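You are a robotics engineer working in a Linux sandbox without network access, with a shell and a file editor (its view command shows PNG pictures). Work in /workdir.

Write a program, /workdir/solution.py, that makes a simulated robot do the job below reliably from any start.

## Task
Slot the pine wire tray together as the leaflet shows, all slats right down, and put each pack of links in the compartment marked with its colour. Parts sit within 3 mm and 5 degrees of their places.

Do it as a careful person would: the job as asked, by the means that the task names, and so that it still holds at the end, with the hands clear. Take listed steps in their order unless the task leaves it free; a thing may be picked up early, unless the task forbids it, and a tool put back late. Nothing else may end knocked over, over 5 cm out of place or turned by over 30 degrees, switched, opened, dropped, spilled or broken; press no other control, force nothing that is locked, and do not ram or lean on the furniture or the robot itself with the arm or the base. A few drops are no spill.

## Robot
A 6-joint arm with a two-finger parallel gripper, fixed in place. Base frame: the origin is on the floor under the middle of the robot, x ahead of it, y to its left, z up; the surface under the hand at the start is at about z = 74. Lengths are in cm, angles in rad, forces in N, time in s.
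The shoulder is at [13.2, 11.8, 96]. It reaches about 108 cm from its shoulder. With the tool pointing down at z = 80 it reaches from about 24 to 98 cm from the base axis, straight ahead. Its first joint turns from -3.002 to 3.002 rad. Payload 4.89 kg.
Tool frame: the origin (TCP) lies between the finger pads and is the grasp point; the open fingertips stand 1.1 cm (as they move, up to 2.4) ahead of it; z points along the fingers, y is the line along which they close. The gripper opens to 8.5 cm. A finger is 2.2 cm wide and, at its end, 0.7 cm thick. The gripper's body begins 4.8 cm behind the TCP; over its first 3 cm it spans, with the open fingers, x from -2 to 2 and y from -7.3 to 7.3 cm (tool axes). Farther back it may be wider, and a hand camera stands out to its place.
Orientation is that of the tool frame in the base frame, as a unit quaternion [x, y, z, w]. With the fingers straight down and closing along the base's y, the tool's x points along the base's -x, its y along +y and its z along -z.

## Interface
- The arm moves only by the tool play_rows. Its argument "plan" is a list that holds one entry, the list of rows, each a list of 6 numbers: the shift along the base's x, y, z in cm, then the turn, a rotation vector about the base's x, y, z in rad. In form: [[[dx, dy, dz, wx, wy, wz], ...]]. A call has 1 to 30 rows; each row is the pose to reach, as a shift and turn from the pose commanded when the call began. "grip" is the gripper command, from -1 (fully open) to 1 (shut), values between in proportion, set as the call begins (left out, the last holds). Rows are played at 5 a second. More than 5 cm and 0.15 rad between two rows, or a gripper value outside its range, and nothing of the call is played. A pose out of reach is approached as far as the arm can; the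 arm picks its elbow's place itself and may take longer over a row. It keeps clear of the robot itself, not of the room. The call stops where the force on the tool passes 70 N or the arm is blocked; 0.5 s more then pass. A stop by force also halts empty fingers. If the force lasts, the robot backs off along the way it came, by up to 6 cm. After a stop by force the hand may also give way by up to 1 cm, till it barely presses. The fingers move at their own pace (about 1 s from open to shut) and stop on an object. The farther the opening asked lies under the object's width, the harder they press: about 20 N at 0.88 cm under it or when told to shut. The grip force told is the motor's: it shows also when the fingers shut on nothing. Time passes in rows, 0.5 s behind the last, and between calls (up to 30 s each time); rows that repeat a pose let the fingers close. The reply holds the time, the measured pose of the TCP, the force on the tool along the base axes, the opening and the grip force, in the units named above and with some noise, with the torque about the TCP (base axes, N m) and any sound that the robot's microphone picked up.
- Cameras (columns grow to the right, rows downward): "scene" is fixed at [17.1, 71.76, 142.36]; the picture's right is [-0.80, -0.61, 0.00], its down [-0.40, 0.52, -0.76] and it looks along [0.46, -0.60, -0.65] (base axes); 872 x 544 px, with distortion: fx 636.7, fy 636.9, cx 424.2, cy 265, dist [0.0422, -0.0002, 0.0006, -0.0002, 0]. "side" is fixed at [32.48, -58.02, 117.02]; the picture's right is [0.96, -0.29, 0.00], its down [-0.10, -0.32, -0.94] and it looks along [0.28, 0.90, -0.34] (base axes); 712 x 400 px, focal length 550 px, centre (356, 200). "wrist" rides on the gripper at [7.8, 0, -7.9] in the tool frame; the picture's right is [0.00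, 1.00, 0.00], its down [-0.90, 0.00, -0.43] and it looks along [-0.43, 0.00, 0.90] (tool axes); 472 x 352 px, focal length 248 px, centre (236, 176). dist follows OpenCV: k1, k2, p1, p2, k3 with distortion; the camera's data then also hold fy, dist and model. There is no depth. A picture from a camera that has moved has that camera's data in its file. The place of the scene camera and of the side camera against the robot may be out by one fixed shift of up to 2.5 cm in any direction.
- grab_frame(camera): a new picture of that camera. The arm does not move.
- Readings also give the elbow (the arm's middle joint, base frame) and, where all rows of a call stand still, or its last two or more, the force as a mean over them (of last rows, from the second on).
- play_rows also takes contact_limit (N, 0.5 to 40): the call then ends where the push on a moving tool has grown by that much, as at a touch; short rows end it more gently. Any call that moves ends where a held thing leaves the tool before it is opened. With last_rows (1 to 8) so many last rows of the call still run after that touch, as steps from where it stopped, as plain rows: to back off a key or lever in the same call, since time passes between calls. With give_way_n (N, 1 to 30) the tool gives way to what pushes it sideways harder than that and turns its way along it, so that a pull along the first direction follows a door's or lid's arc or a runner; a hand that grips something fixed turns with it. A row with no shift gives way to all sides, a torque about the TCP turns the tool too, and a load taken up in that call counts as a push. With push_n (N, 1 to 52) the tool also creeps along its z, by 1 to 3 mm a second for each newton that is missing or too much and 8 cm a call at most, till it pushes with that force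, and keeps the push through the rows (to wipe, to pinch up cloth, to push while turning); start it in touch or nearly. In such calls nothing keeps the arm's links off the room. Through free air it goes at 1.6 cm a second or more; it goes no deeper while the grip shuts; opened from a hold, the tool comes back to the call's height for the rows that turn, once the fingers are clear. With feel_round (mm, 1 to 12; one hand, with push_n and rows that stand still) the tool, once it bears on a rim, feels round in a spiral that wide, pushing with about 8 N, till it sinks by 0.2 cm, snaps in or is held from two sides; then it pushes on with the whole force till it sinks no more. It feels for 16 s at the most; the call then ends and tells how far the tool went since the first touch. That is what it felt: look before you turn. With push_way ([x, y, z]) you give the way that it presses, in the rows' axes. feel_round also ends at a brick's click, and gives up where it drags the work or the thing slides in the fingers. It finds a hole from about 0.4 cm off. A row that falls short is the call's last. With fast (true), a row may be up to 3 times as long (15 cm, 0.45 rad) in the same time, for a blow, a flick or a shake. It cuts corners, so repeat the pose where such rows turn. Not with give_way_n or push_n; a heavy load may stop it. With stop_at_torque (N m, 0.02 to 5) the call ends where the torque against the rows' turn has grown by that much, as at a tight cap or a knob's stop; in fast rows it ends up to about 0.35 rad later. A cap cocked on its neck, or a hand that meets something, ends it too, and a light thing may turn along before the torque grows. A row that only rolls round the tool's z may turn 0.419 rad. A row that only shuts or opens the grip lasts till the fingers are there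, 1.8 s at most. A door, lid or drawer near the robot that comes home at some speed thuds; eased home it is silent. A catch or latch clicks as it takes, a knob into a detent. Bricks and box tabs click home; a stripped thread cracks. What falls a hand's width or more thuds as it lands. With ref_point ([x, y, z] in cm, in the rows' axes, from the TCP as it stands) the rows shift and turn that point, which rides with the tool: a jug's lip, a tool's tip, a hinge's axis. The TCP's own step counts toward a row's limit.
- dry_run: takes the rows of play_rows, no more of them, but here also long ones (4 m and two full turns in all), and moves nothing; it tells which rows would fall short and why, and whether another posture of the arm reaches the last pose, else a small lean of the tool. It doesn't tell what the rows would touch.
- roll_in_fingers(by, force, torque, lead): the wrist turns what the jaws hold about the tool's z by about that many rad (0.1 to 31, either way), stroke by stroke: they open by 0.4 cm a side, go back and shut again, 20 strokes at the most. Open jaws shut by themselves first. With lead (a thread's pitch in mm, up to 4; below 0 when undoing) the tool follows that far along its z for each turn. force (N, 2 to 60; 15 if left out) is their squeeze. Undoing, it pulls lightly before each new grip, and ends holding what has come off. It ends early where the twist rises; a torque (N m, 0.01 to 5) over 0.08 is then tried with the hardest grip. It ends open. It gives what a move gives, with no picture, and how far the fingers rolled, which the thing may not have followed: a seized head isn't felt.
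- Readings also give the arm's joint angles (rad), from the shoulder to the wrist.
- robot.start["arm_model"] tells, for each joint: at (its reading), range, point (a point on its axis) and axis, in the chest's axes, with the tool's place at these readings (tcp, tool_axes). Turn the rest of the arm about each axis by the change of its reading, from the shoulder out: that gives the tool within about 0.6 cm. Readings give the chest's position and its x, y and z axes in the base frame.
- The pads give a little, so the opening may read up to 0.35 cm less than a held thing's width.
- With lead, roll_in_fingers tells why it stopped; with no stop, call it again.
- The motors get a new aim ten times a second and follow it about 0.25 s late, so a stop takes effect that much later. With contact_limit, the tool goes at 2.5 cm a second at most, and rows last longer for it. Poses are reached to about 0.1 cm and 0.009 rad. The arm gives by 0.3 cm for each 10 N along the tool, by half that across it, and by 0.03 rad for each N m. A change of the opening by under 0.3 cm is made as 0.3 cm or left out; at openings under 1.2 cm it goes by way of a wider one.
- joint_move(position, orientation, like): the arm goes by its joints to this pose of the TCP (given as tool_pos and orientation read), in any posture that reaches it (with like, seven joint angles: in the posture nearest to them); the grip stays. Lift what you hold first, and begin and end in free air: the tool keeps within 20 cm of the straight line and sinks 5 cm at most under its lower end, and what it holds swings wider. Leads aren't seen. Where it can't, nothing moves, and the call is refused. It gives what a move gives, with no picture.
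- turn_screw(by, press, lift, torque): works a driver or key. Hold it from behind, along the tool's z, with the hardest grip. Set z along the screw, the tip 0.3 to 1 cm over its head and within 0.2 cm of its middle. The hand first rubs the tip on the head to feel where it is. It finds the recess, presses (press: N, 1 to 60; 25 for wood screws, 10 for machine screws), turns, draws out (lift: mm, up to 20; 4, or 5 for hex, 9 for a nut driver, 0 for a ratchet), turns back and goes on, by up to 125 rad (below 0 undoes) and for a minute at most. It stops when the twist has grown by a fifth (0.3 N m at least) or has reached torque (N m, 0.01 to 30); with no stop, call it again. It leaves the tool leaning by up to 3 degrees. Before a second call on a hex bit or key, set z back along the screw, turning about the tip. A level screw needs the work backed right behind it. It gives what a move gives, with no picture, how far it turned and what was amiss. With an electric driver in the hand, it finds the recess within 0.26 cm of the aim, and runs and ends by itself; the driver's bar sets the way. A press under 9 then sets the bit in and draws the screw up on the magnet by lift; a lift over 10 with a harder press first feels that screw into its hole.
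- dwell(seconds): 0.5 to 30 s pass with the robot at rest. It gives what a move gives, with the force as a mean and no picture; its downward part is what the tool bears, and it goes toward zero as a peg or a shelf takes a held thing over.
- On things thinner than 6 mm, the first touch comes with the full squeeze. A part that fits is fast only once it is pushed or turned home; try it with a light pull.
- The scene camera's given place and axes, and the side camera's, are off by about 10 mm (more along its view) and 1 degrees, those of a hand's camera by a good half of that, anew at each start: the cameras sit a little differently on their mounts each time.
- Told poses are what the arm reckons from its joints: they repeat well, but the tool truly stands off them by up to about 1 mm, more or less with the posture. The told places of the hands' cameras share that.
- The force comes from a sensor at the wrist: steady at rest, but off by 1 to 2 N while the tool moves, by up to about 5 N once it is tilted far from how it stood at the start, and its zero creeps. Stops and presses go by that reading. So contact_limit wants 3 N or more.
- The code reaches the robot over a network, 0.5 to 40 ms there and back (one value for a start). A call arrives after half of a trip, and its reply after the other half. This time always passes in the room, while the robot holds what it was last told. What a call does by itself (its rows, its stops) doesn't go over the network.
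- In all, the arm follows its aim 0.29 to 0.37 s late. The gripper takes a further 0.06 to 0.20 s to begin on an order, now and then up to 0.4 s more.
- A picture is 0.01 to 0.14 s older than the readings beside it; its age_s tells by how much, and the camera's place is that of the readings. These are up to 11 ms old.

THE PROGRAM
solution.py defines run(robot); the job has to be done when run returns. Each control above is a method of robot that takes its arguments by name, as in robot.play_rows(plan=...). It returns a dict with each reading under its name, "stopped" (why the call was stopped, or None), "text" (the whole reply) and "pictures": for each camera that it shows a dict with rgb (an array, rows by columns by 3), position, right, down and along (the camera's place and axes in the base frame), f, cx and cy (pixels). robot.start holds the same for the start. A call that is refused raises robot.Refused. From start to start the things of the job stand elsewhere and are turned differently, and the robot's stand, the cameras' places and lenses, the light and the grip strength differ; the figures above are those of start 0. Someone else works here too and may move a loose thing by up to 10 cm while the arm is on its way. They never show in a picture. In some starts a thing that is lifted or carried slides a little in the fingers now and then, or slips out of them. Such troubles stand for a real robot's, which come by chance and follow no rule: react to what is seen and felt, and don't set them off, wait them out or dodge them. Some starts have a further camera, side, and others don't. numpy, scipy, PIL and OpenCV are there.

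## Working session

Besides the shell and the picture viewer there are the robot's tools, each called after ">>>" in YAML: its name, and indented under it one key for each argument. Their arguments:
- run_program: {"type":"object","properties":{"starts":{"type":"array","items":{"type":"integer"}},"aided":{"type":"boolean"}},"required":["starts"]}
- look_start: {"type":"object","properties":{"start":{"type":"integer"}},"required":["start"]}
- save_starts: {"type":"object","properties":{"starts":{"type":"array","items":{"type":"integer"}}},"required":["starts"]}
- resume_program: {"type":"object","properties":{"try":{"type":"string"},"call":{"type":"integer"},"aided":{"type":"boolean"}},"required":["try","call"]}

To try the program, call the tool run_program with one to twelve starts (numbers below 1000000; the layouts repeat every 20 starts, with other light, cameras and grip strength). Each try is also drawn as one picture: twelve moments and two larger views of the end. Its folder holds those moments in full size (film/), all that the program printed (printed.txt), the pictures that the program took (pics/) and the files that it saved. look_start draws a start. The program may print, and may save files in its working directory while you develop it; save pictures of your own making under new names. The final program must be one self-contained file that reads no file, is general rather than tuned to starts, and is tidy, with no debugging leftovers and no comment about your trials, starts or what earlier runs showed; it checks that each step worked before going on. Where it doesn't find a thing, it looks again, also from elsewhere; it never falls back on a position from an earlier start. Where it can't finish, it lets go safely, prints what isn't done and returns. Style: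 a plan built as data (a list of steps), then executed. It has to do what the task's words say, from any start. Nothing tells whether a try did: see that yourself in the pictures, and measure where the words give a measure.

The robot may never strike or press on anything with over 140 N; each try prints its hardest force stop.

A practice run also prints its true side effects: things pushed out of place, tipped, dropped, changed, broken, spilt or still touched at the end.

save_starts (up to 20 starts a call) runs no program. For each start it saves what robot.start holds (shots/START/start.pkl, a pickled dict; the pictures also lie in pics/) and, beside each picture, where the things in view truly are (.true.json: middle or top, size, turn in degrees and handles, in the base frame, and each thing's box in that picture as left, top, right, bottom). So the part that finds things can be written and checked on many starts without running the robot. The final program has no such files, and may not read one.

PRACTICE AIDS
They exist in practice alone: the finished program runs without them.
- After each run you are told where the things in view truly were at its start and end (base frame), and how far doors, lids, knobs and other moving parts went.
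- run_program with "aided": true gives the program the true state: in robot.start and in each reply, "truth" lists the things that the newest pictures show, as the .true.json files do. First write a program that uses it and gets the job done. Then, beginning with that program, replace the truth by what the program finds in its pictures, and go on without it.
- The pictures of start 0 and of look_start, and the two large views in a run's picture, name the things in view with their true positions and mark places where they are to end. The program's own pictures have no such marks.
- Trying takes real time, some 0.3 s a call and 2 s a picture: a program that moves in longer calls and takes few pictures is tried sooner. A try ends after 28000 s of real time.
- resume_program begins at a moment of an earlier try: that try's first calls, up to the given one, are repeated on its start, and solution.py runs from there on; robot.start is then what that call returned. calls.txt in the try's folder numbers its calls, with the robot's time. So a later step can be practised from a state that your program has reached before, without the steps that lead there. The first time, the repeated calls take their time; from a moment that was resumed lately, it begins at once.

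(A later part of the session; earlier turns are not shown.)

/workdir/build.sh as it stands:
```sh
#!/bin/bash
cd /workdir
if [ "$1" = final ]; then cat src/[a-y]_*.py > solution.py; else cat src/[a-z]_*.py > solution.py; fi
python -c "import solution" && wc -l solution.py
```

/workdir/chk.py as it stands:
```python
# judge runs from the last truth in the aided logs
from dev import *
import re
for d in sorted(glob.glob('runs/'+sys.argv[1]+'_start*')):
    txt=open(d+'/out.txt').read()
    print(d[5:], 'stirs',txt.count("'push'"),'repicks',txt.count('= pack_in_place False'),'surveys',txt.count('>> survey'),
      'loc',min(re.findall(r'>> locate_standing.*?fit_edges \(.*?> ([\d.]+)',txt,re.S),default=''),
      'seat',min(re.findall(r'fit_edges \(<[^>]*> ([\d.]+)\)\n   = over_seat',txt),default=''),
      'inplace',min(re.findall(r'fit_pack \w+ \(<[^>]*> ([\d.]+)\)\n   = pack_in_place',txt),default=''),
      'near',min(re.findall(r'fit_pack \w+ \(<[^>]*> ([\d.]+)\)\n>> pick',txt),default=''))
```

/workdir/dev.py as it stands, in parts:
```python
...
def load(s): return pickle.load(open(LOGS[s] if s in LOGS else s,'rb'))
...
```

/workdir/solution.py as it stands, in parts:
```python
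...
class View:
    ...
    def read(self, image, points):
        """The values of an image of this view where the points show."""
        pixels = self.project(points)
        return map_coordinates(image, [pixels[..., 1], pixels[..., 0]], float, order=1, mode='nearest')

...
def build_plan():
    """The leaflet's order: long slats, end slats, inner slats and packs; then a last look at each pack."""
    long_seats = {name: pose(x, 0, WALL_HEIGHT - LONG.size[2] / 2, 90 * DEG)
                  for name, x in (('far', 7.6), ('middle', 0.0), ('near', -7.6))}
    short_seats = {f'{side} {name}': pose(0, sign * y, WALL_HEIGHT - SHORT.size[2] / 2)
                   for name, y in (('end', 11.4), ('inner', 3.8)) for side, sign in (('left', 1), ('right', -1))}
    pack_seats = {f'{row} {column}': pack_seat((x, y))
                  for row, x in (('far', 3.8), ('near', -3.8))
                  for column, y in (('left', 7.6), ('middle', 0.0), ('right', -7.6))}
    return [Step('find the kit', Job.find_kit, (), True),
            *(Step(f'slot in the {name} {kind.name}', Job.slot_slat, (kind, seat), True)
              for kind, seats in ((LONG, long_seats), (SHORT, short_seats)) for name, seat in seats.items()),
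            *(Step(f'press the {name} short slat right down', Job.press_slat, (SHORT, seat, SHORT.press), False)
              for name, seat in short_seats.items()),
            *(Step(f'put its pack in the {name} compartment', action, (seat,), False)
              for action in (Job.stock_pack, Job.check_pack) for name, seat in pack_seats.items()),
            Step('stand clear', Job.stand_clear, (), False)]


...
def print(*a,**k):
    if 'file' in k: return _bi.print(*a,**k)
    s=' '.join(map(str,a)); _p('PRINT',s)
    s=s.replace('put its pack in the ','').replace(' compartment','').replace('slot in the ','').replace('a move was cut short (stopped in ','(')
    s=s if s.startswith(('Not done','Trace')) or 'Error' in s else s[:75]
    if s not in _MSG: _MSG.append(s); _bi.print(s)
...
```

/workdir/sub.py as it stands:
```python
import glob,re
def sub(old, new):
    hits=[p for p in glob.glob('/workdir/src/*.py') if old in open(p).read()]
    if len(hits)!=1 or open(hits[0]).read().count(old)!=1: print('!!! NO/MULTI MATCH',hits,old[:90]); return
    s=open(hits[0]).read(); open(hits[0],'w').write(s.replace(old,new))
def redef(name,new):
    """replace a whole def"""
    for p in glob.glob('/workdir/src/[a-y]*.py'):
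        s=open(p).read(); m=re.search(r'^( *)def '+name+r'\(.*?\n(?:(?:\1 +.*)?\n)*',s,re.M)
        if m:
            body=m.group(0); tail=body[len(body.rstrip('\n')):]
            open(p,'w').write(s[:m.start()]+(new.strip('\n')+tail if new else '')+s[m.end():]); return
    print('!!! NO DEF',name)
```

```bash
cd /workdir; cat an5.py; python an5.py 033; python chk.py 033; ./build.sh final; awk 'length>120{print FILENAME": "FNR}' solution.py; python - <<'E'
import ast,re
s=open('/workdir/solution.py').read()
t=ast.parse(s)
names=set()
for n in ast.walk(t):
    if isinstance(n,(ast.FunctionDef,ast.ClassDef)): names.add(n.name)
    if isinstance(n,ast.Name) and isinstance(n.ctx,ast.Store): names.add(n.id)
    if isinstance(n,(ast.Import,ast.ImportFrom)):
        for a in n.names: names.add(a.asname or a.name)
    if isinstance(n,ast.arg): names.add(n.arg)
for n in sorted(names):
    if len(re.findall(r'\b'+n+r'\b',s))<2: print('unused',n)
# per function unused locals/args
for f in ast.walk(t):
    if isinstance(f,ast.FunctionDef):
        st={n.id for n in ast.walk(f) if isinstance(n,ast.Name) and isinstance(n.ctx,ast.Store)}|{a.arg for a in f.args.args}
        ld={n.id for n in ast.walk(f) if isinstance(n,ast.Name) and isinstance(n.ctx,ast.Load)}
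        u=st-ld-{'_','self'}
        if u: print(f.name,u)
E
grep -n "#" solution.py | grep -v "^.*# ---" | cut -c1-140
```

```text
import re,sys,glob
for f in sorted(sum([glob.glob(f'runs/{r}_start*/out.txt') for r in sys.argv[1:]],[])):
    L=open(f).read().split('\n'); out=[]
    for i,l in enumerate(L):
        if l.startswith('>> gauge_slat short'):
            js=[j for j in range(i,min(i+25,len(L))) if '= over_seat' in L[j]]
            if len(js)<2: continue
            home=float(re.search(r'<\S+ \S+ ([\d.]+)',L[js[1]]).group(1)); hs=[]
            for j in range(js[1]+2,js[1]+18):
                if "'cont': 8" in L[j] or "'push'" in L[j]: hs.append(float(re.search(r'<\S+ \S+ ([\d.]+)',L[j]).group(1))-home)
                elif "OFFSET" not in L[j] and hs: break
            out.append(' '.join(f'{h:.1f}' for h in hs))
    print(f[5:17],' | '.join(out))
033_start0/o 2.4 1.0 -0.0 | -0.0 | -0.0 | -0.0
033_start478 0.0 | -0.0 | -0.0 | 0.0
033_start562 -0.0 | -0.0 | 0.0 | 0.0
033_start8/o -0.0 | 0.0 | -0.0 | -0.0
033_start0 stirs 1 repicks 0 surveys 6 loc 0.96 seat 0.30 inplace  near 
033_start478 stirs 1 repicks 0 surveys 9 loc 0.91 seat 0.66 inplace  near 
033_start562 stirs 0 repicks 0 surveys 6 loc 0.90 seat 0.53 inplace  near 
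033_start8 stirs 0 repicks 0 surveys 3 loc 0.80 seat 0.59 inplace  near 
1643 solution.py
seek_edges {'score'}
25:TABLE_HEIGHT = 74.0                     # as told; a first guess for the measured height
30:WALL_HEIGHT = 5.0                       # top of a seated slat over the plate
34:PACK = PACK_LENGTH, PACK_WIDTH, PACK_HEIGHT = 5.8, 2.6, 2.25    # a hexagonal bundle on a flat
36:LINK_ROWS = 0.33                        # spacing of the rows of links in a pack
38:# notches, holders, grips and press are places along a slat; notch_side is 1 for notches in its top
39:# edge and -1 for its bottom edge; travel is how far it slots in.  One that has slid in the fingers
40:# by more than most_slide is taken anew: held off its middle, a slat tips as it slides.
144:MOST_YAW = 135 * DEG                    # keeps the last joint inside its range
146:LEAST_STRETCH, MOST_STRETCH = 0.2, 0.985    # of the arm's full length
147:PLAY = np.repeat((0.08, 0.007), 3)      # how far the joints' play lets the hand stand off its aim
298:FLAT = (0.5, 0.5, 0, 0.03, 0, 0)        # slack of a thing that can only slide on a level top
600:    plain &= box(board @ pose(-1), np.add(BOARD, (4, 14, 20))).distance(table) < 0    # not the leaflet behind it
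666:# Hue and its tolerance in degrees, and least saturation.  'band' is a pack's paper and its copper.
669:BAND_HALF, SLEEVE_HALF = 0.7, 2.55      # along a pack: band, then coloured sleeves, then copper
670:LYING = (1, 1, 0, 0.3, 0, 0)            # slack of a pack that lies on a known top
691:    return cv2.morphologyEx(sure, cv2.MORPH_CLOSE, np.ones((5, 5)))     # over glints and gaps
788:        self.holders = []               # the blocks that the slats came in, in the board's frame
789:        self.standing = []              # slats that stand upright on the board
790:        self.strays = []                # slats that have come to rest in any other way
791:        self.seated = []                # slats in the tray, in the tray's frame
793:        self.upended = []               # packs that stand on end
1036:# hand: its pose on the thing as that lies; held: the thing's pose in the hand once it is shut;
1037:# width: the thing's size between the pads; opening: that of the open fingers; rest: the thing's pose
1038:# over a point of the board when it is put down there; risk: counts as strain.
1040:# A grasp as chosen for a thing: how awkward it is, the hand's pose, and the seat as it is then turned.
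1044:EASY, TIGHT = 0.15, 0.6                 # the most strain of a good grasp, and of one still worth trying
1045:GRIP_DEPTH = 3.3                        # how far the fingertips reach down a slat's faces
1046:LOOSE = 2.95                            # the opening that lets a pack go in a compartment
1047:SCOOP_STRETCH = 0.54                    # folded more, the arm meets itself when the hand leans back to scoop
1048:INSET = 0.75                            # from the board's edge to the middle of a slat laid out over it
1129:        self.load = None                # the grasp of what the hand holds
1130:        self.fumbles = []               # poses of the hand at which taking a thing has failed
1258:        self.slotting = False           # whether a slat was last felt on its way into its slot
1595:# A step is essential if the later ones make no sense without it.
```

```bash
cd /workdir; python - <<'E'
import re,glob
v=[]
for f in sorted(glob.glob('runs/03[0-3]_start*/out.txt'))+sorted(glob.glob('runs/021_start*/out.txt')):
    t=open(f).read()
    r=re.findall(r'fit_edges \(<[^>]*> ([\d.]+)\)\n   = fit_edges \(<[^>]*> ([\d.]+)\)\n   = over_seat',t)
    m=sorted(max(float(a),float(b)) for a,b in r)
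    print(f[5:18],m[:3])
E
python - <<'E'
import sys; sys.path.insert(0,'/workdir')
from sub import *
sub('''"""The leaflet's order: long slats, end slats, inner slats and packs; then a last look at each pack."""''','''"""The leaflet's order: long, end and inner slats, all pressed down, then the packs; and a last look at each."""''')
E
./build.sh final;  awk 'length>120{print FILENAME": "FNR}' solution.py; cp solution.py final_034.py; rm -rf src_v5; cp -r src src_v5
```

```text
030_start15/o [0.82, 0.82, 0.83]
030_start16/o [0.83, 0.83, 0.87]
030_start3/ou [0.83, 0.83, 0.86]
030_start499/ [0.81, 0.86, 0.9]
030_start6/ou [0.83, 0.87, 0.91]
030_start7/ou [0.81, 0.83, 0.84]
031_start10/o [0.51, 0.67, 0.71]
031_start520/ [0.69, 0.72, 0.74]
031_start8/ou [0.6, 0.68, 0.7]
033_start0/ou [0.47, 0.51, 0.52]
033_start478/ [0.66, 0.69, 0.71]
033_start562/ [0.53, 0.72, 0.75]
033_start8/ou [0.59, 0.6, 0.69]
021_start100/ [0.57, 0.65, 0.73]
021_start121/ [0.58, 0.73, 0.73]
021_start142/ [0.7, 0.72, 0.73]
021_start163/ [0.68, 0.68, 0.69]
021_start184/ [0.57, 0.69, 0.69]
021_start205/ [0.62, 0.69, 0.7]
021_start226/ [0.65, 0.69, 0.71]
021_start247/ [0.52, 0.72, 0.74]
021_start268/ [0.57, 0.73, 0.74]
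021_start289/ [0.62, 0.7, 0.74]
021_start310/ [0.68, 0.71, 0.72]
021_start331/ [0.58, 0.71, 0.73]
1643 solution.py
```

>>> run_program:
  starts: [604,625,646,667,688,709,730,751,779,798,802,820]

```text
start 604: the program ran to its end; ended at 860 s after 453 calls; force stops 0; side effects: none; picture: runs/034_start604/film.png
truly, at the start (base frame, cm): long notched slat middle [69.5, 41.0, 77.9], turned 0.0 degrees; long notched slat middle [69.5, 45.5, 77.9], turned 0.0 degrees; long notched slat middle [69.5, 50.0, 77.9], turned 0.0 degrees; short notched slat middle [69.5, 3.0, 77.5], turned -90.0 degrees; short notched slat middle [69.5, -1.0, 77.5], turned -90.0 degrees; short notched slat middle [69.5, -5.0, 77.5], turned -90.0 degrees; short notched slat middle [69.5, -9.0, 77.5], turned -90.0 degrees; red link pack middle [57.5, 18.5, 76.1], turned 0.0 degrees; blue link pack middle [57.5, 33.5, 76.1], turned 0.0 degrees; black link pack middle [50.5, 26.4, 75.1], turned -86.0 degrees; green link pack middle [57.5, 8.5, 76.1], turned 0.0 degrees; white link pack middle [57.5, 28.5, 76.1], turned 0.0 degrees; yellow link pack middle [57.5, 13.5, 76.1], turned 0.0 degrees; white face plate middle [79.0, -49.5, 75.7], turned -90.0 degrees
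truly, at the end (base frame, cm): long notched slat middle [80.7, 21.0, 78.5], turned 90.0 degrees; long notched slat middle [73.1, 21.0, 78.5], turned 90.0 degrees; long notched slat middle [65.5, 21.0, 78.5], turned -90.0 degrees; short notched slat middle [73.1, 32.4, 78.9], turned -90.0 degrees; short notched slat middle [73.1, 9.6, 78.9], turned -90.0 degrees; short notched slat middle [73.1, 24.8, 78.9], turned -90.0 degrees; short notched slat middle [73.1, 17.2, 78.9], turned -90.0 degrees; red link pack middle [77.0, 28.5, 77.5], turned 89.0 degrees; blue link pack middle [77.0, 20.9, 77.5], turned 90.0 degrees; black link pack middle [77.0, 13.3, 77.5], turned 90.0 degrees; green link pack middle [69.3, 28.7, 77.5], turned -90.0 degrees; white link pack middle [69.2, 21.1, 77.5], turned -90.0 degrees; yellow link pack middle [69.3, 13.5, 77.5], turned -90.0 degrees; tray kit board middle [69.5, 21.0, 75.3], turned -90.0 degrees; grooved pine floor middle [73.1, 21.0, 75.7], turned -90.0 degrees
The tray is slotted together and stocked.

start 625: the program ran to its end; ended at 852 s after 441 calls; force stops 0; side effects: none; picture: runs/034_start625/film.png
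truly, at the start (base frame, cm): long notched slat middle [79.5, 31.0, 77.9], turned 0.0 degrees; long notched slat middle [79.5, 35.5, 77.9], turned 0.0 degrees; long notched slat middle [79.5, 40.0, 77.9], turned 0.0 degrees; short notched slat middle [79.5, -7.0, 77.5], turned -90.0 degrees; short notched slat middle [79.5, -11.0, 77.5], turned -90.0 degrees; short notched slat middle [79.5, -15.0, 77.5], turned -90.0 degrees; short notched slat middle [79.5, -19.0, 77.5], turned -90.0 degrees; red link pack middle [67.5, 8.5, 76.1], turned 0.0 degrees; blue link pack middle [66.6, 26.8, 76.1], turned -173.0 degrees; black link pack middle [60.5, 11.2, 75.1], turned 112.0 degrees; green link pack middle [65.5, -1.5, 76.1], turned -154.0 degrees; white link pack middle [68.8, 16.3, 76.1], turned 58.0 degrees; yellow link pack middle [67.5, 3.5, 76.1], turned 0.0 degrees
truly, at the end (base frame, cm): long notched slat middle [90.6, 11.0, 78.5], turned -90.0 degrees; long notched slat middle [83.1, 11.0, 78.5], turned 90.0 degrees; long notched slat middle [75.4, 11.0, 78.5], turned -90.0 degrees; short notched slat middle [83.1, 22.4, 78.9], turned -90.0 degrees; short notched slat middle [83.1, -0.4, 78.9], turned -90.0 degrees; short notched slat middle [83.1, 14.8, 78.9], turned -90.0 degrees; short notched slat middle [83.1, 7.2, 78.9], turned -90.0 degrees; red link pack middle [86.9, 18.6, 77.5], turned 89.0 degrees; blue link pack middle [86.9, 11.0, 77.5], turned -90.0 degrees; black link pack middle [87.0, 3.4, 77.5], turned 90.0 degrees; green link pack middle [79.3, 18.6, 77.5], turned -90.0 degrees; white link pack middle [79.3, 11.0, 77.5], turned 90.0 degrees; yellow link pack middle [79.3, 3.4, 77.5], turned 90.0 degrees; tray kit board middle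 [79.5, 11.0, 75.3], turned -90.0 degrees; grooved pine floor middle [83.0, 11.0, 75.7], turned -90.0 degrees
The tray is slotted together and stocked.

start 646: the program ran to its end; ended at 1021 s after 524 calls; force stops 0; side effects: none; picture: runs/034_start646/film.png
truly, at the start (base frame, cm): long notched slat middle [69.5, 31.0, 77.9], turned 0.0 degrees; long notched slat middle [69.5, 35.5, 77.9], turned 0.0 degrees; long notched slat middle [69.5, 40.0, 77.9], turned 0.0 degrees; short notched slat middle [69.5, -7.0, 77.5], turned -90.0 degrees; short notched slat middle [69.5, -11.0, 77.5], turned -90.0 degrees; short notched slat middle [69.5, -15.0, 77.5], turned -90.0 degrees; short notched slat middle [69.5, -19.0, 77.5], turned -90.0 degrees; red link pack middle [57.5, 8.5, 76.1], turned 0.0 degrees; blue link pack middle [56.3, 27.0, 76.1], turned 13.0 degrees; black link pack middle [50.4, 11.1, 75.1], turned -90.0 degrees; green link pack middle [50.7, -1.0, 75.1], turned -71.0 degrees; white link pack middle [50.7, 18.3, 75.6], turned 3.0 degrees; yellow link pack middle [57.5, 3.5, 76.1], turned 0.0 degrees; tray kit board middle [69.5, 11.0, 75.3], turned -90.0 degrees; grooved pine floor middle [73.0, 11.0, 75.7], turned -90.0 degrees
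truly, at the end (base frame, cm): long notched slat middle [65.5, 11.0, 78.5], turned -90.0 degrees; long notched slat middle [80.7, 11.0, 78.5], turned -90.0 degrees; long notched slat middle [73.1, 11.0, 78.5], turned 90.0 degrees; short notched slat middle [73.1, 22.4, 78.9], turned -90.0 degrees; short notched slat middle [73.1, -0.4, 78.9], turned -90.0 degrees; short notched slat middle [73.1, 14.8, 78.9], turned -90.0 degrees; short notched slat middle [73.1, 7.2, 78.9], turned -90.0 degrees; red link pack middle [76.9, 18.7, 77.5], turned -90.0 degrees; blue link pack middle [77.0, 11.0, 77.5], turned 90.0 degrees; black link pack middle [76.9, 3.4, 77.5], turned -90.0 degrees; green link pack middle [69.4, 18.7, 77.5], turned -90.0 degrees; white link pack middle [69.3, 11.0, 77.5], turned 90.0 degrees; yellow link pack middle [69.3, 3.4, 77.5], turned -90.0 degrees; tray kit board middle [69.5, 11.0, 75.3], turned -90.0 degrees; grooved pine floor middle [73.0, 11.0, 75.7], turned -90.0 degrees
slot in the far long slat: the long slat has slid in the fingers
put its pack in the near middle compartment: a move was cut short (stopped in row 4: the held thing left the tool; the commanded pose is now the measured one)
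The tray is slotted together and stocked.

start 667: the program ran to its end; ended at 874 s after 458 calls; force stops 0; side effects: none; picture: runs/034_start667/film.png
truly, at the start (base frame, cm): long notched slat middle [69.5, 46.0, 77.9], turned 0.0 degrees; long notched slat middle [69.5, 50.5, 77.9], turned 0.0 degrees; long notched slat middle [69.5, 55.0, 77.9], turned 0.0 degrees; short notched slat middle [69.5, 8.0, 77.5], turned -90.0 degrees; short notched slat middle [69.5, 4.0, 77.5], turned -90.0 degrees; short notched slat middle [69.5, 0.0, 77.5], turned -90.0 degrees; short notched slat middle [69.5, -4.0, 77.5], turned -90.0 degrees; red link pack middle [57.5, 23.5, 76.1], turned 0.0 degrees; blue link pack middle [51.4, 40.5, 75.7], turned -151.0 degrees; black link pack middle [57.5, 28.5, 76.1], turned 0.0 degrees; green link pack middle [52.3, 14.0, 75.9], turned -163.0 degrees; white link pack middle [57.5, 33.5, 76.1], turned 0.0 degrees; yellow link pack middle [50.0, 20.1, 75.1], turned 89.0 degrees; tray kit board middle [69.5, 26.0, 75.3], turned -90.0 degrees; grooved pine floor middle [73.0, 26.0, 75.7], turned -90.0 degrees
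truly, at the end (base frame, cm): long notched slat middle [80.7, 26.0, 78.5], turned 90.0 degrees; long notched slat middle [73.1, 26.0, 78.5], turned -90.0 degrees; long notched slat middle [65.6, 26.1, 78.5], turned 90.0 degrees; short notched slat middle [73.2, 37.4, 78.9], turned -90.0 degrees; short notched slat middle [73.1, 14.6, 78.9], turned -90.0 degrees; short notched slat middle [73.2, 29.8, 78.9], turned -90.0 degrees; short notched slat middle [73.1, 22.2, 78.9], turned -90.0 degrees; red link pack middle [77.1, 33.6, 77.5], turned 89.0 degrees; blue link pack middle [76.9, 26.1, 77.5], turned 89.0 degrees; black link pack middle [76.9, 18.4, 77.5], turned 89.0 degrees; green link pack middle [69.5, 33.7, 77.5], turned -90.0 degrees; white link pack middle [69.3, 26.1, 77.5], turned 89.0 degrees; yellow link pack middle [69.4, 18.5, 77.5], turned 89.0 degrees; tray kit board middle [69.5, 26.0, 75.3], turned -90.0 degrees; grooved pine floor middle [73.1, 26.0, 75.7], turned -90.0 degrees
The tray is slotted together and stocked.

start 688: the program ran to its end; ended at 912 s after 462 calls; force stops 0; side effects: none; picture: runs/034_start688/film.png
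truly, at the start (base frame, cm): long notched slat middle [84.5, 46.0, 77.9], turned 0.0 degrees; long notched slat middle [84.5, 50.5, 77.9], turned 0.0 degrees; long notched slat middle [84.5, 55.0, 77.9], turned 0.0 degrees; short notched slat middle [84.5, 8.0, 77.5], turned -90.0 degrees; short notched slat middle [84.5, 4.0, 77.5], turned -90.0 degrees; short notched slat middle [84.5, 0.0, 77.5], turned -90.0 degrees; short notched slat middle [84.5, -4.0, 77.5], turned -90.0 degrees; red link pack middle [72.5, 23.5, 76.1], turned 0.0 degrees; blue link pack middle [70.5, 41.1, 76.1], turned 75.0 degrees; black link pack middle [72.5, 28.5, 76.1], turned 0.0 degrees; green link pack middle [72.5, 13.5, 76.1], turned 0.0 degrees; white link pack middle [72.5, 33.5, 76.1], turned 0.0 degrees; yellow link pack middle [65.1, 20.3, 75.1], turned -106.0 degrees
truly, at the end (base frame, cm): long notched slat middle [95.6, 26.0, 78.5], turned 90.0 degrees; long notched slat middle [88.1, 26.0, 78.5], turned -90.0 degrees; long notched slat middle [80.5, 26.0, 78.5], turned 90.0 degrees; short notched slat middle [88.1, 37.3, 78.9], turned -90.0 degrees; short notched slat middle [88.1, 14.6, 78.9], turned -90.0 degrees; short notched slat middle [88.1, 29.8, 78.9], turned -90.0 degrees; short notched slat middle [88.1, 22.2, 78.9], turned -90.0 degrees; red link pack middle [91.7, 33.5, 77.5], turned 90.0 degrees; blue link pack middle [92.0, 25.9, 77.5], turned 90.0 degrees; black link pack middle [92.0, 18.4, 77.5], turned -90.0 degrees; green link pack middle [84.3, 33.6, 77.5], turned -90.0 degrees; white link pack middle [84.3, 26.0, 77.5], turned -89.0 degrees; yellow link pack middle [84.3, 18.3, 77.5], turned -90.0 degrees; tray kit board middle [84.5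, 26.0, 75.3], turned -90.0 degrees; grooved pine floor middle [88.0, 26.0, 75.7], turned -90.0 degrees
put its pack in the far middle compartment: the blue pack has moved
The tray is slotted together and stocked.

start 709: the program ran to its end; ended at 814 s after 431 calls; force stops 0; side effects: none; picture: runs/034_start709/film.png
truly, at the start (base frame, cm): long notched slat middle [69.5, 36.0, 77.9], turned 0.0 degrees; long notched slat middle [69.5, 40.5, 77.9], turned 0.0 degrees; long notched slat middle [69.5, 45.0, 77.9], turned 0.0 degrees; short notched slat middle [69.5, -2.0, 77.5], turned -90.0 degrees; short notched slat middle [69.5, -6.0, 77.5], turned -90.0 degrees; short notched slat middle [69.5, -10.0, 77.5], turned -90.0 degrees; short notched slat middle [69.5, -14.0, 77.5], turned -90.0 degrees; red link pack middle [57.5, 13.5, 76.1], turned 0.0 degrees; blue link pack middle [50.8, 28.8, 75.1], turned -75.0 degrees; black link pack middle [57.5, 18.5, 76.1], turned 0.0 degrees; green link pack middle [57.5, 3.5, 76.1], turned 0.0 degrees; white link pack middle [57.5, 23.5, 76.1], turned 0.0 degrees; yellow link pack middle [57.5, 8.5, 76.1], turned 0.0 degrees; tray kit board middle [69.5, 16.0, 75.3], turned -90.0 degrees
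truly, at the end (base frame, cm): long notched slat middle [80.6, 16.0, 78.5], turned 90.0 degrees; long notched slat middle [73.0, 16.0, 78.5], turned -90.0 degrees; long notched slat middle [65.5, 16.0, 78.5], turned 90.0 degrees; short notched slat middle [73.1, 27.4, 78.9], turned -90.0 degrees; short notched slat middle [73.1, 4.6, 78.9], turned -90.0 degrees; short notched slat middle [73.1, 19.8, 78.9], turned -90.0 degrees; short notched slat middle [73.1, 12.1, 78.9], turned -90.0 degrees; red link pack middle [77.0, 23.6, 77.5], turned -90.0 degrees; blue link pack middle [76.9, 16.0, 77.5], turned -90.0 degrees; black link pack middle [76.9, 8.3, 77.5], turned -90.0 degrees; green link pack middle [69.3, 23.7, 77.5], turned -90.0 degrees; white link pack middle [69.2, 15.9, 77.5], turned -90.0 degrees; yellow link pack middle [69.3, 8.4, 77.5], turned -90.0 degrees; tray kit board middle [69.5, 16.0, 75.3], turned -90.0 degrees; grooved pine floor middle [73.0, 16.0, 75.7], turned -90.0 degrees
The tray is slotted together and stocked.

start 730: the program ran to its end; ended at 828 s after 443 calls; force stops 0; side effects: none; picture: runs/034_start730/film.png
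truly, at the start (base frame, cm): long notched slat middle [69.5, 41.0, 77.9], turned 0.0 degrees; long notched slat middle [69.5, 45.5, 77.9], turned 0.0 degrees; long notched slat middle [69.5, 50.0, 77.9], turned 0.0 degrees; short notched slat middle [69.5, 3.0, 77.5], turned -90.0 degrees; short notched slat middle [69.5, -1.0, 77.5], turned -90.0 degrees; short notched slat middle [69.5, -5.0, 77.5], turned -90.0 degrees; short notched slat middle [69.5, -9.0, 77.5], turned -90.0 degrees; red link pack middle [57.5, 18.5, 76.1], turned 0.0 degrees; blue link pack middle [50.2, 36.0, 75.1], turned -86.0 degrees; black link pack middle [57.5, 23.5, 76.1], turned 0.0 degrees; green link pack middle [56.0, 7.0, 76.1], turned -19.0 degrees; white link pack middle [53.8, 28.8, 76.1], turned -27.0 degrees; yellow link pack middle [57.5, 13.5, 76.1], turned 0.0 degrees; tray kit board middle [69.5, 21.0, 75.3], turned -90.0 degrees; grooved pine floor middle [73.0, 21.0, 75.7], turned -90.0 degrees
truly, at the end (base frame, cm): long notched slat middle [80.7, 21.0, 78.5], turned 90.0 degrees; long notched slat middle [73.0, 21.0, 78.5], turned -90.0 degrees; long notched slat middle [65.4, 21.0, 78.5], turned 90.0 degrees; short notched slat middle [73.0, 32.4, 78.9], turned -90.0 degrees; short notched slat middle [73.0, 9.6, 78.9], turned -90.0 degrees; short notched slat middle [73.0, 24.8, 78.9], turned -90.0 degrees; short notched slat middle [73.0, 17.2, 78.9], turned -90.0 degrees; red link pack middle [77.0, 28.5, 77.5], turned 90.0 degrees; blue link pack middle [76.9, 21.0, 77.5], turned -90.0 degrees; black link pack middle [76.9, 13.5, 77.5], turned -90.0 degrees; green link pack middle [69.4, 28.7, 77.5], turned -90.0 degrees; white link pack middle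 [69.2, 21.1, 77.5], turned -91.0 degrees; yellow link pack middle [69.2, 13.5, 77.5], turned -90.0 degrees; tray kit board middle [69.5, 21.0, 75.3], turned -90.0 degrees; grooved pine floor middle [73.1, 21.0, 75.7], turned -90.0 degrees
put its pack in the far right compartment: a move was cut short (stopped in row 5: the held thing left the tool; the commanded pose is now the measured one)
The tray is slotted together and stocked.

start 751: the program ran to its end; ended at 1081 s after 568 calls; force stops 0; side effects: none; picture: runs/034_start751/film.png
truly, at the start (base frame, cm): long notched slat middle [69.5, 36.0, 77.9], turned 0.0 degrees; long notched slat middle [69.5, 40.5, 77.9], turned 0.0 degrees; long notched slat middle [69.5, 45.0, 77.9], turned 0.0 degrees; short notched slat middle [69.5, -2.0, 77.5], turned -90.0 degrees; short notched slat middle [69.5, -6.0, 77.5], turned -90.0 degrees; short notched slat middle [69.5, -10.0, 77.5], turned -90.0 degrees; short notched slat middle [69.5, -14.0, 77.5], turned -90.0 degrees; red link pack middle [51.5, 15.4, 75.1], turned -95.0 degrees; blue link pack middle [59.3, 28.5, 76.1], turned -4.0 degrees; black link pack middle [57.5, 18.5, 76.1], turned 0.0 degrees; green link pack middle [57.5, 3.5, 76.1], turned 0.0 degrees; white link pack middle [57.5, 23.5, 76.1], turned 0.0 degrees; yellow link pack middle [57.5, 8.5, 76.1], turned 0.0 degrees
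truly, at the end (base frame, cm): long notched slat middle [80.7, 16.0, 78.5], turned -90.0 degrees; long notched slat middle [73.0, 16.0, 78.5], turned -90.0 degrees; long notched slat middle [65.5, 16.0, 78.5], turned 90.0 degrees; short notched slat middle [73.0, 27.4, 78.9], turned -90.0 degrees; short notched slat middle [73.0, 4.6, 78.9], turned -90.0 degrees; short notched slat middle [73.0, 19.8, 78.9], turned -90.0 degrees; short notched slat middle [73.0, 12.2, 78.9], turned -90.0 degrees; red link pack middle [76.9, 23.6, 77.5], turned -90.0 degrees; blue link pack middle [76.9, 16.1, 77.5], turned -90.0 degrees; black link pack middle [77.0, 8.4, 77.5], turned 90.0 degrees; green link pack middle [69.3, 23.6, 77.5], turned -90.0 degrees; white link pack middle [69.4, 16.0, 77.5], turned -90.0 degrees; yellow link pack middle [69.2, 8.4, 77.5], turned 90.0 degrees; tray kit board middle [69.5, 16.0, 75.3], turned -90.0 degrees; grooved pine floor middle [73.0, 16.0, 75.7], turned -90.0 degrees
put its pack in the near left compartment: a move was cut short (stopped in row 4: the held thing left the tool; the commanded pose is now the measured one)
The tray is slotted together and stocked.

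start 779: the program ran to its end; ended at 825 s after 438 calls; force stops 0; side effects: none; picture: runs/034_start779/film.png
truly, at the start (base frame, cm): long notched slat middle [64.5, 36.0, 77.9], turned 0.0 degrees; long notched slat middle [64.5, 40.5, 77.9], turned 0.0 degrees; long notched slat middle [64.5, 45.0, 77.9], turned 0.0 degrees; short notched slat middle [64.5, -2.0, 77.5], turned -90.0 degrees; short notched slat middle [64.5, -6.0, 77.5], turned -90.0 degrees; short notched slat middle [64.5, -10.0, 77.5], turned -90.0 degrees; short notched slat middle [64.5, -14.0, 77.5], turned -90.0 degrees; red link pack middle [52.5, 13.5, 76.1], turned 0.0 degrees; blue link pack middle [51.2, 28.0, 76.1], turned 107.0 degrees; black link pack middle [46.8, 19.2, 75.8], turned -143.0 degrees; green link pack middle [52.7, 2.5, 76.1], turned -12.0 degrees; white link pack middle [45.0, 26.4, 75.1], turned 80.0 degrees; yellow link pack middle [52.5, 8.5, 76.1], turned 0.0 degrees; white face plate middle [74.0, -54.5, 75.7], turned -90.0 degrees
truly, at the end (base frame, cm): long notched slat middle [75.8, 16.0, 78.5], turned 90.0 degrees; long notched slat middle [68.2, 16.1, 78.5], turned -90.0 degrees; long notched slat middle [60.6, 16.1, 78.5], turned 90.0 degrees; short notched slat middle [68.2, 27.5, 78.9], turned -90.0 degrees; short notched slat middle [68.1, 4.6, 78.9], turned -90.0 degrees; short notched slat middle [68.2, 19.9, 78.9], turned -90.0 degrees; short notched slat middle [68.2, 12.3, 78.9], turned -90.0 degrees; red link pack middle [72.0, 23.6, 77.5], turned 90.0 degrees; blue link pack middle [72.0, 16.0, 77.5], turned 90.0 degrees; black link pack middle [72.0, 8.4, 77.5], turned -90.0 degrees; green link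 pack middle [64.4, 23.7, 77.5], turned -90.0 degrees; white link pack middle [64.4, 16.0, 77.5], turned 90.0 degrees; yellow link pack middle [64.5, 8.4, 77.5], turned 90.0 degrees; tray kit board middle [64.5, 16.0, 75.3], turned -90.0 degrees; grooved pine floor middle [68.1, 16.0, 75.7], turned -90.0 degrees
The tray is slotted together and stocked.

start 798: the program ran to its end; ended at 839 s after 436 calls; force stops 0; side effects: none; picture: runs/034_start798/film.png
truly, at the start (base frame, cm): long notched slat middle [74.5, 41.0, 77.9], turned 0.0 degrees; long notched slat middle [74.5, 45.5, 77.9], turned 0.0 degrees; long notched slat middle [74.5, 50.0, 77.9], turned 0.0 degrees; short notched slat middle [74.5, 3.0, 77.5], turned -90.0 degrees; short notched slat middle [74.5, -1.0, 77.5], turned -90.0 degrees; short notched slat middle [74.5, -5.0, 77.5], turned -90.0 degrees; short notched slat middle [74.5, -9.0, 77.5], turned -90.0 degrees; red link pack middle [62.5, 18.5, 76.1], turned 0.0 degrees; blue link pack middle [59.3, 34.8, 76.1], turned 140.0 degrees; black link pack middle [62.5, 23.5, 76.1], turned 0.0 degrees; green link pack middle [62.5, 8.5, 76.1], turned 0.0 degrees; white link pack middle [54.5, 27.7, 75.1], turned 85.0 degrees; yellow link pack middle [62.5, 13.5, 76.1], turned 0.0 degrees
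truly, at the end (base frame, cm): long notched slat middle [85.7, 21.1, 78.5], turned 90.0 degrees; long notched slat middle [78.1, 21.1, 78.5], turned 90.0 degrees; long notched slat middle [70.5, 21.0, 78.5], turned -90.0 degrees; short notched slat middle [78.1, 32.4, 78.9], turned -90.0 degrees; short notched slat middle [78.1, 9.6, 78.9], turned -90.0 degrees; short notched slat middle [78.1, 24.9, 78.9], turned -90.0 degrees; short notched slat middle [78.1, 17.3, 78.9], turned -90.0 degrees; red link pack middle [81.9, 28.6, 77.5], turned 90.0 degrees; blue link pack middle [81.9, 21.0, 77.5], turned 90.0 degrees; black link pack middle [82.0, 13.5, 77.5], turned -90.0 degrees; green link pack middle [74.4, 28.7, 77.5], turned -91.0 degrees; white link pack middle [74.3, 21.0, 77.5], turned 90.0 degrees; yellow link pack middle [74.3, 13.5, 77.5], turned 90.0 degrees; tray kit board middle [74.5, 21.0, 75.3], turned -90.0 degrees; grooved pine floor middle [78.1, 21.1, 75.7], turned -90.0 degrees; wire tray leaflet middle [103.3, 10.8, 87.3], turned -91.0 degrees
put its pack in the near right compartment: the yellow pack has moved
The tray is slotted together and stocked.

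start 802: the program ran to its end; ended at 1036 s after 511 calls; force stops 0; side effects: none; picture: runs/034_start802/film.png
truly, at the start (base frame, cm): long notched slat middle [74.5, 51.0, 77.9], turned 0.0 degrees; long notched slat middle [74.5, 55.5, 77.9], turned 0.0 degrees; long notched slat middle [74.5, 60.0, 77.9], turned 0.0 degrees; short notched slat middle [74.5, 13.0, 77.5], turned -90.0 degrees; short notched slat middle [74.5, 9.0, 77.5], turned -90.0 degrees; short notched slat middle [74.5, 5.0, 77.5], turned -90.0 degrees; short notched slat middle [74.5, 1.0, 77.5], turned -90.0 degrees; red link pack middle [62.5, 28.5, 76.1], turned 0.0 degrees; blue link pack middle [63.2, 45.6, 76.1], turned 129.0 degrees; black link pack middle [55.6, 35.4, 75.1], turned -91.0 degrees; green link pack middle [62.5, 18.5, 76.1], turned 0.0 degrees; white link pack middle [62.5, 38.5, 76.1], turned 0.0 degrees; yellow link pack middle [62.5, 23.5, 76.1], turned 0.0 degrees
truly, at the end (base frame, cm): long notched slat middle [85.7, 31.0, 78.5], turned -90.0 degrees; long notched slat middle [78.0, 31.1, 78.5], turned 90.0 degrees; long notched slat middle [70.5, 31.1, 78.5], turned -90.0 degrees; short notched slat middle [78.1, 42.4, 78.9], turned -90.0 degrees; short notched slat middle [78.0, 19.6, 78.9], turned -90.0 degrees; short notched slat middle [78.1, 34.9, 78.9], turned -90.0 degrees; short notched slat middle [78.0, 27.3, 78.9], turned -90.0 degrees; red link pack middle [82.0, 38.7, 77.5], turned 90.0 degrees; blue link pack middle [81.9, 31.1, 77.5], turned 90.0 degrees; black link pack middle [81.9, 23.4, 77.5], turned -91.0 degrees; green link pack middle [74.3, 38.7, 77.5], turned 89.0 degrees; white link pack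 middle [74.3, 31.1, 77.5], turned 89.0 degrees; yellow link pack middle [74.3, 23.5, 77.5], turned 89.0 degrees; tray kit board middle [74.5, 31.0, 75.3], turned -90.0 degrees; grooved pine floor middle [78.0, 31.0, 75.7], turned -90.0 degrees
slot in the right inner short slat: a move was cut short (stopped in row 14: the held thing left the tool; the commanded pose is now the measured one)
The tray is slotted together and stocked.

start 820: the program ran to its end; ended at 834 s after 440 calls; force stops 0; side effects: none; picture: runs/034_start820/film.png
truly, at the start (base frame, cm): long notched slat middle [64.5, 41.0, 77.9], turned 0.0 degrees; long notched slat middle [64.5, 45.5, 77.9], turned 0.0 degrees; long notched slat middle [64.5, 50.0, 77.9], turned 0.0 degrees; short notched slat middle [64.5, 3.0, 77.5], turned -90.0 degrees; short notched slat middle [64.5, -1.0, 77.5], turned -90.0 degrees; short notched slat middle [64.5, -5.0, 77.5], turned -90.0 degrees; short notched slat middle [64.5, -9.0, 77.5], turned -90.0 degrees; red link pack middle [52.5, 18.5, 76.1], turned 0.0 degrees; blue link pack middle [46.6, 30.6, 75.1], turned 89.0 degrees; black link pack middle [45.1, 23.2, 75.1], turned 71.0 degrees; green link pack middle [52.5, 8.5, 76.1], turned 0.0 degrees; white link pack middle [52.5, 28.5, 76.1], turned 0.0 degrees; yellow link pack middle [52.5, 13.5, 76.1], turned 0.0 degrees; white face plate middle [74.0, -49.5, 75.7], turned -90.0 degrees
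truly, at the end (base frame, cm): long notched slat middle [75.7, 21.1, 78.5], turned -90.0 degrees; long notched slat middle [68.2, 21.1, 78.5], turned -90.0 degrees; long notched slat middle [60.5, 21.1, 78.5], turned 90.0 degrees; short notched slat middle [68.2, 32.5, 78.9], turned -90.0 degrees; short notched slat middle [68.1, 9.7, 78.9], turned -90.0 degrees; short notched slat middle [68.2, 24.9, 78.9], turned -90.0 degrees; short notched slat middle [68.1, 17.3, 78.9], turned -90.0 degrees; red link pack middle [72.0, 28.7, 77.5], turned 90.0 degrees; blue link pack middle [71.9, 21.2, 77.5], turned -90.0 degrees; black link pack middle [71.9, 13.4, 77.5], turned 90.0 degrees; green link pack middle [64.4, 28.7, 77.5], turned -90.0 degrees; white link pack middle [64.4, 21.1, 77.5], turned -90.0 degrees; yellow link pack middle [64.5, 13.5, 77.5], turned -90.0 degrees; tray kit board middle [64.5, 21.0, 75.3], turned -90.0 degrees; grooved pine floor middle [68.1, 21.1, 75.7], turned -90.0 degrees
The tray is slotted together and stocked.
```

View /workdir/runs/034_start751/film.png

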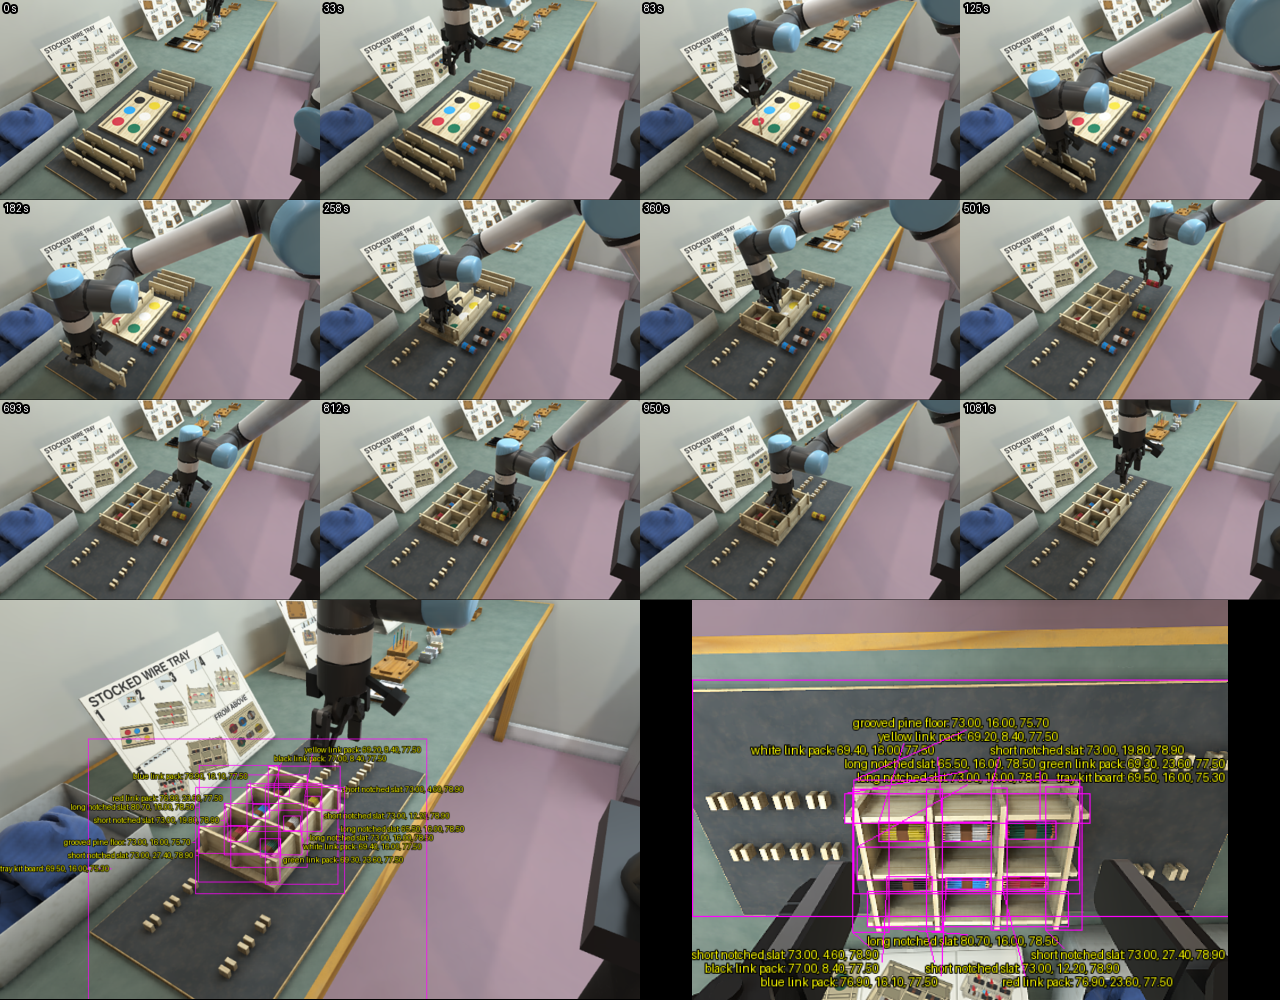

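```bash
cd /workdir; cmp solution.py final_034.py && echo same; ls runs/034_start751 runs/034_start751/film; ls runs/034_start751/pics | tail -4; ls shots/8 shots/8/pics; python - <<'E'
import json,glob
for f in sorted(glob.glob('/workdir/shots/*/pics/*.true.json'))[:30]:
    d=json.load(open(f)); d=d if isinstance(d,list) else d.get('things',d)
    for t in d:
        if 'floor' in t['name']: print(f[9:],{k:v for k,v in t.items() if k in('centre','middle','size')})
E
```

```text
same
runs/034_start751:
calls.txt
film
film.png
pics
printed.txt
solution.py

runs/034_start751/film:
00_0s.png
01_33s.png
02_83s.png
03_125s.png
04_182s.png
05_258s.png
06_360s.png
07_501s.png
08_693s.png
09_812s.png
10_950s.png
11_1081s.png
620_wrist.json
620_wrist.png
622_wrist.json
622_wrist.png
shots/8:
pics
start.pkl

shots/8/pics:
000_scene.json
000_scene.png
000_scene.true.json
000_side.json
000_side.png
000_side.true.json
000_wrist.json
000_wrist.png
000_wrist.true.json
shots/1/pics/000_scene.true.json {'centre': [73.0, 21.0, 75.7], 'size': [26.6, 18.4, 1.4]}
shots/1/pics/000_side.true.json {'centre': [73.0, 21.0, 75.7], 'size': [26.6, 18.4, 1.4]}
shots/1/pics/000_wrist.true.json {'centre': [73.0, 21.0, 75.7], 'size': [26.6, 18.4, 1.4]}
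shots/11/pics/000_scene.true.json {'centre': [73.0, 16.0, 75.7], 'size': [26.6, 18.4, 1.4]}
shots/11/pics/000_side.true.json {'centre': [73.0, 16.0, 75.7], 'size': [26.6, 18.4, 1.4]}
shots/11/pics/000_wrist.true.json {'centre': [73.0, 16.0, 75.7], 'size': [26.6, 18.4, 1.4]}
shots/14/pics/000_scene.true.json {'centre': [73.0, 16.0, 75.7], 'size': [26.6, 18.4, 1.4]}
shots/14/pics/000_side.true.json {'centre': [73.0, 16.0, 75.7], 'size': [26.6, 18.4, 1.4]}
shots/14/pics/000_wrist.true.json {'centre': [73.0, 16.0, 75.7], 'size': [26.6, 18.4, 1.4]}
shots/17/pics/000_scene.true.json {'centre': [68.0, 16.0, 75.7], 'size': [26.6, 18.4, 1.4]}
shots/17/pics/000_side.true.json {'centre': [68.0, 16.0, 75.7], 'size': [26.6, 18.4, 1.4]}
shots/17/pics/000_wrist.true.json {'centre': [68.0, 16.0, 75.7], 'size': [26.6, 18.4, 1.4]}
```

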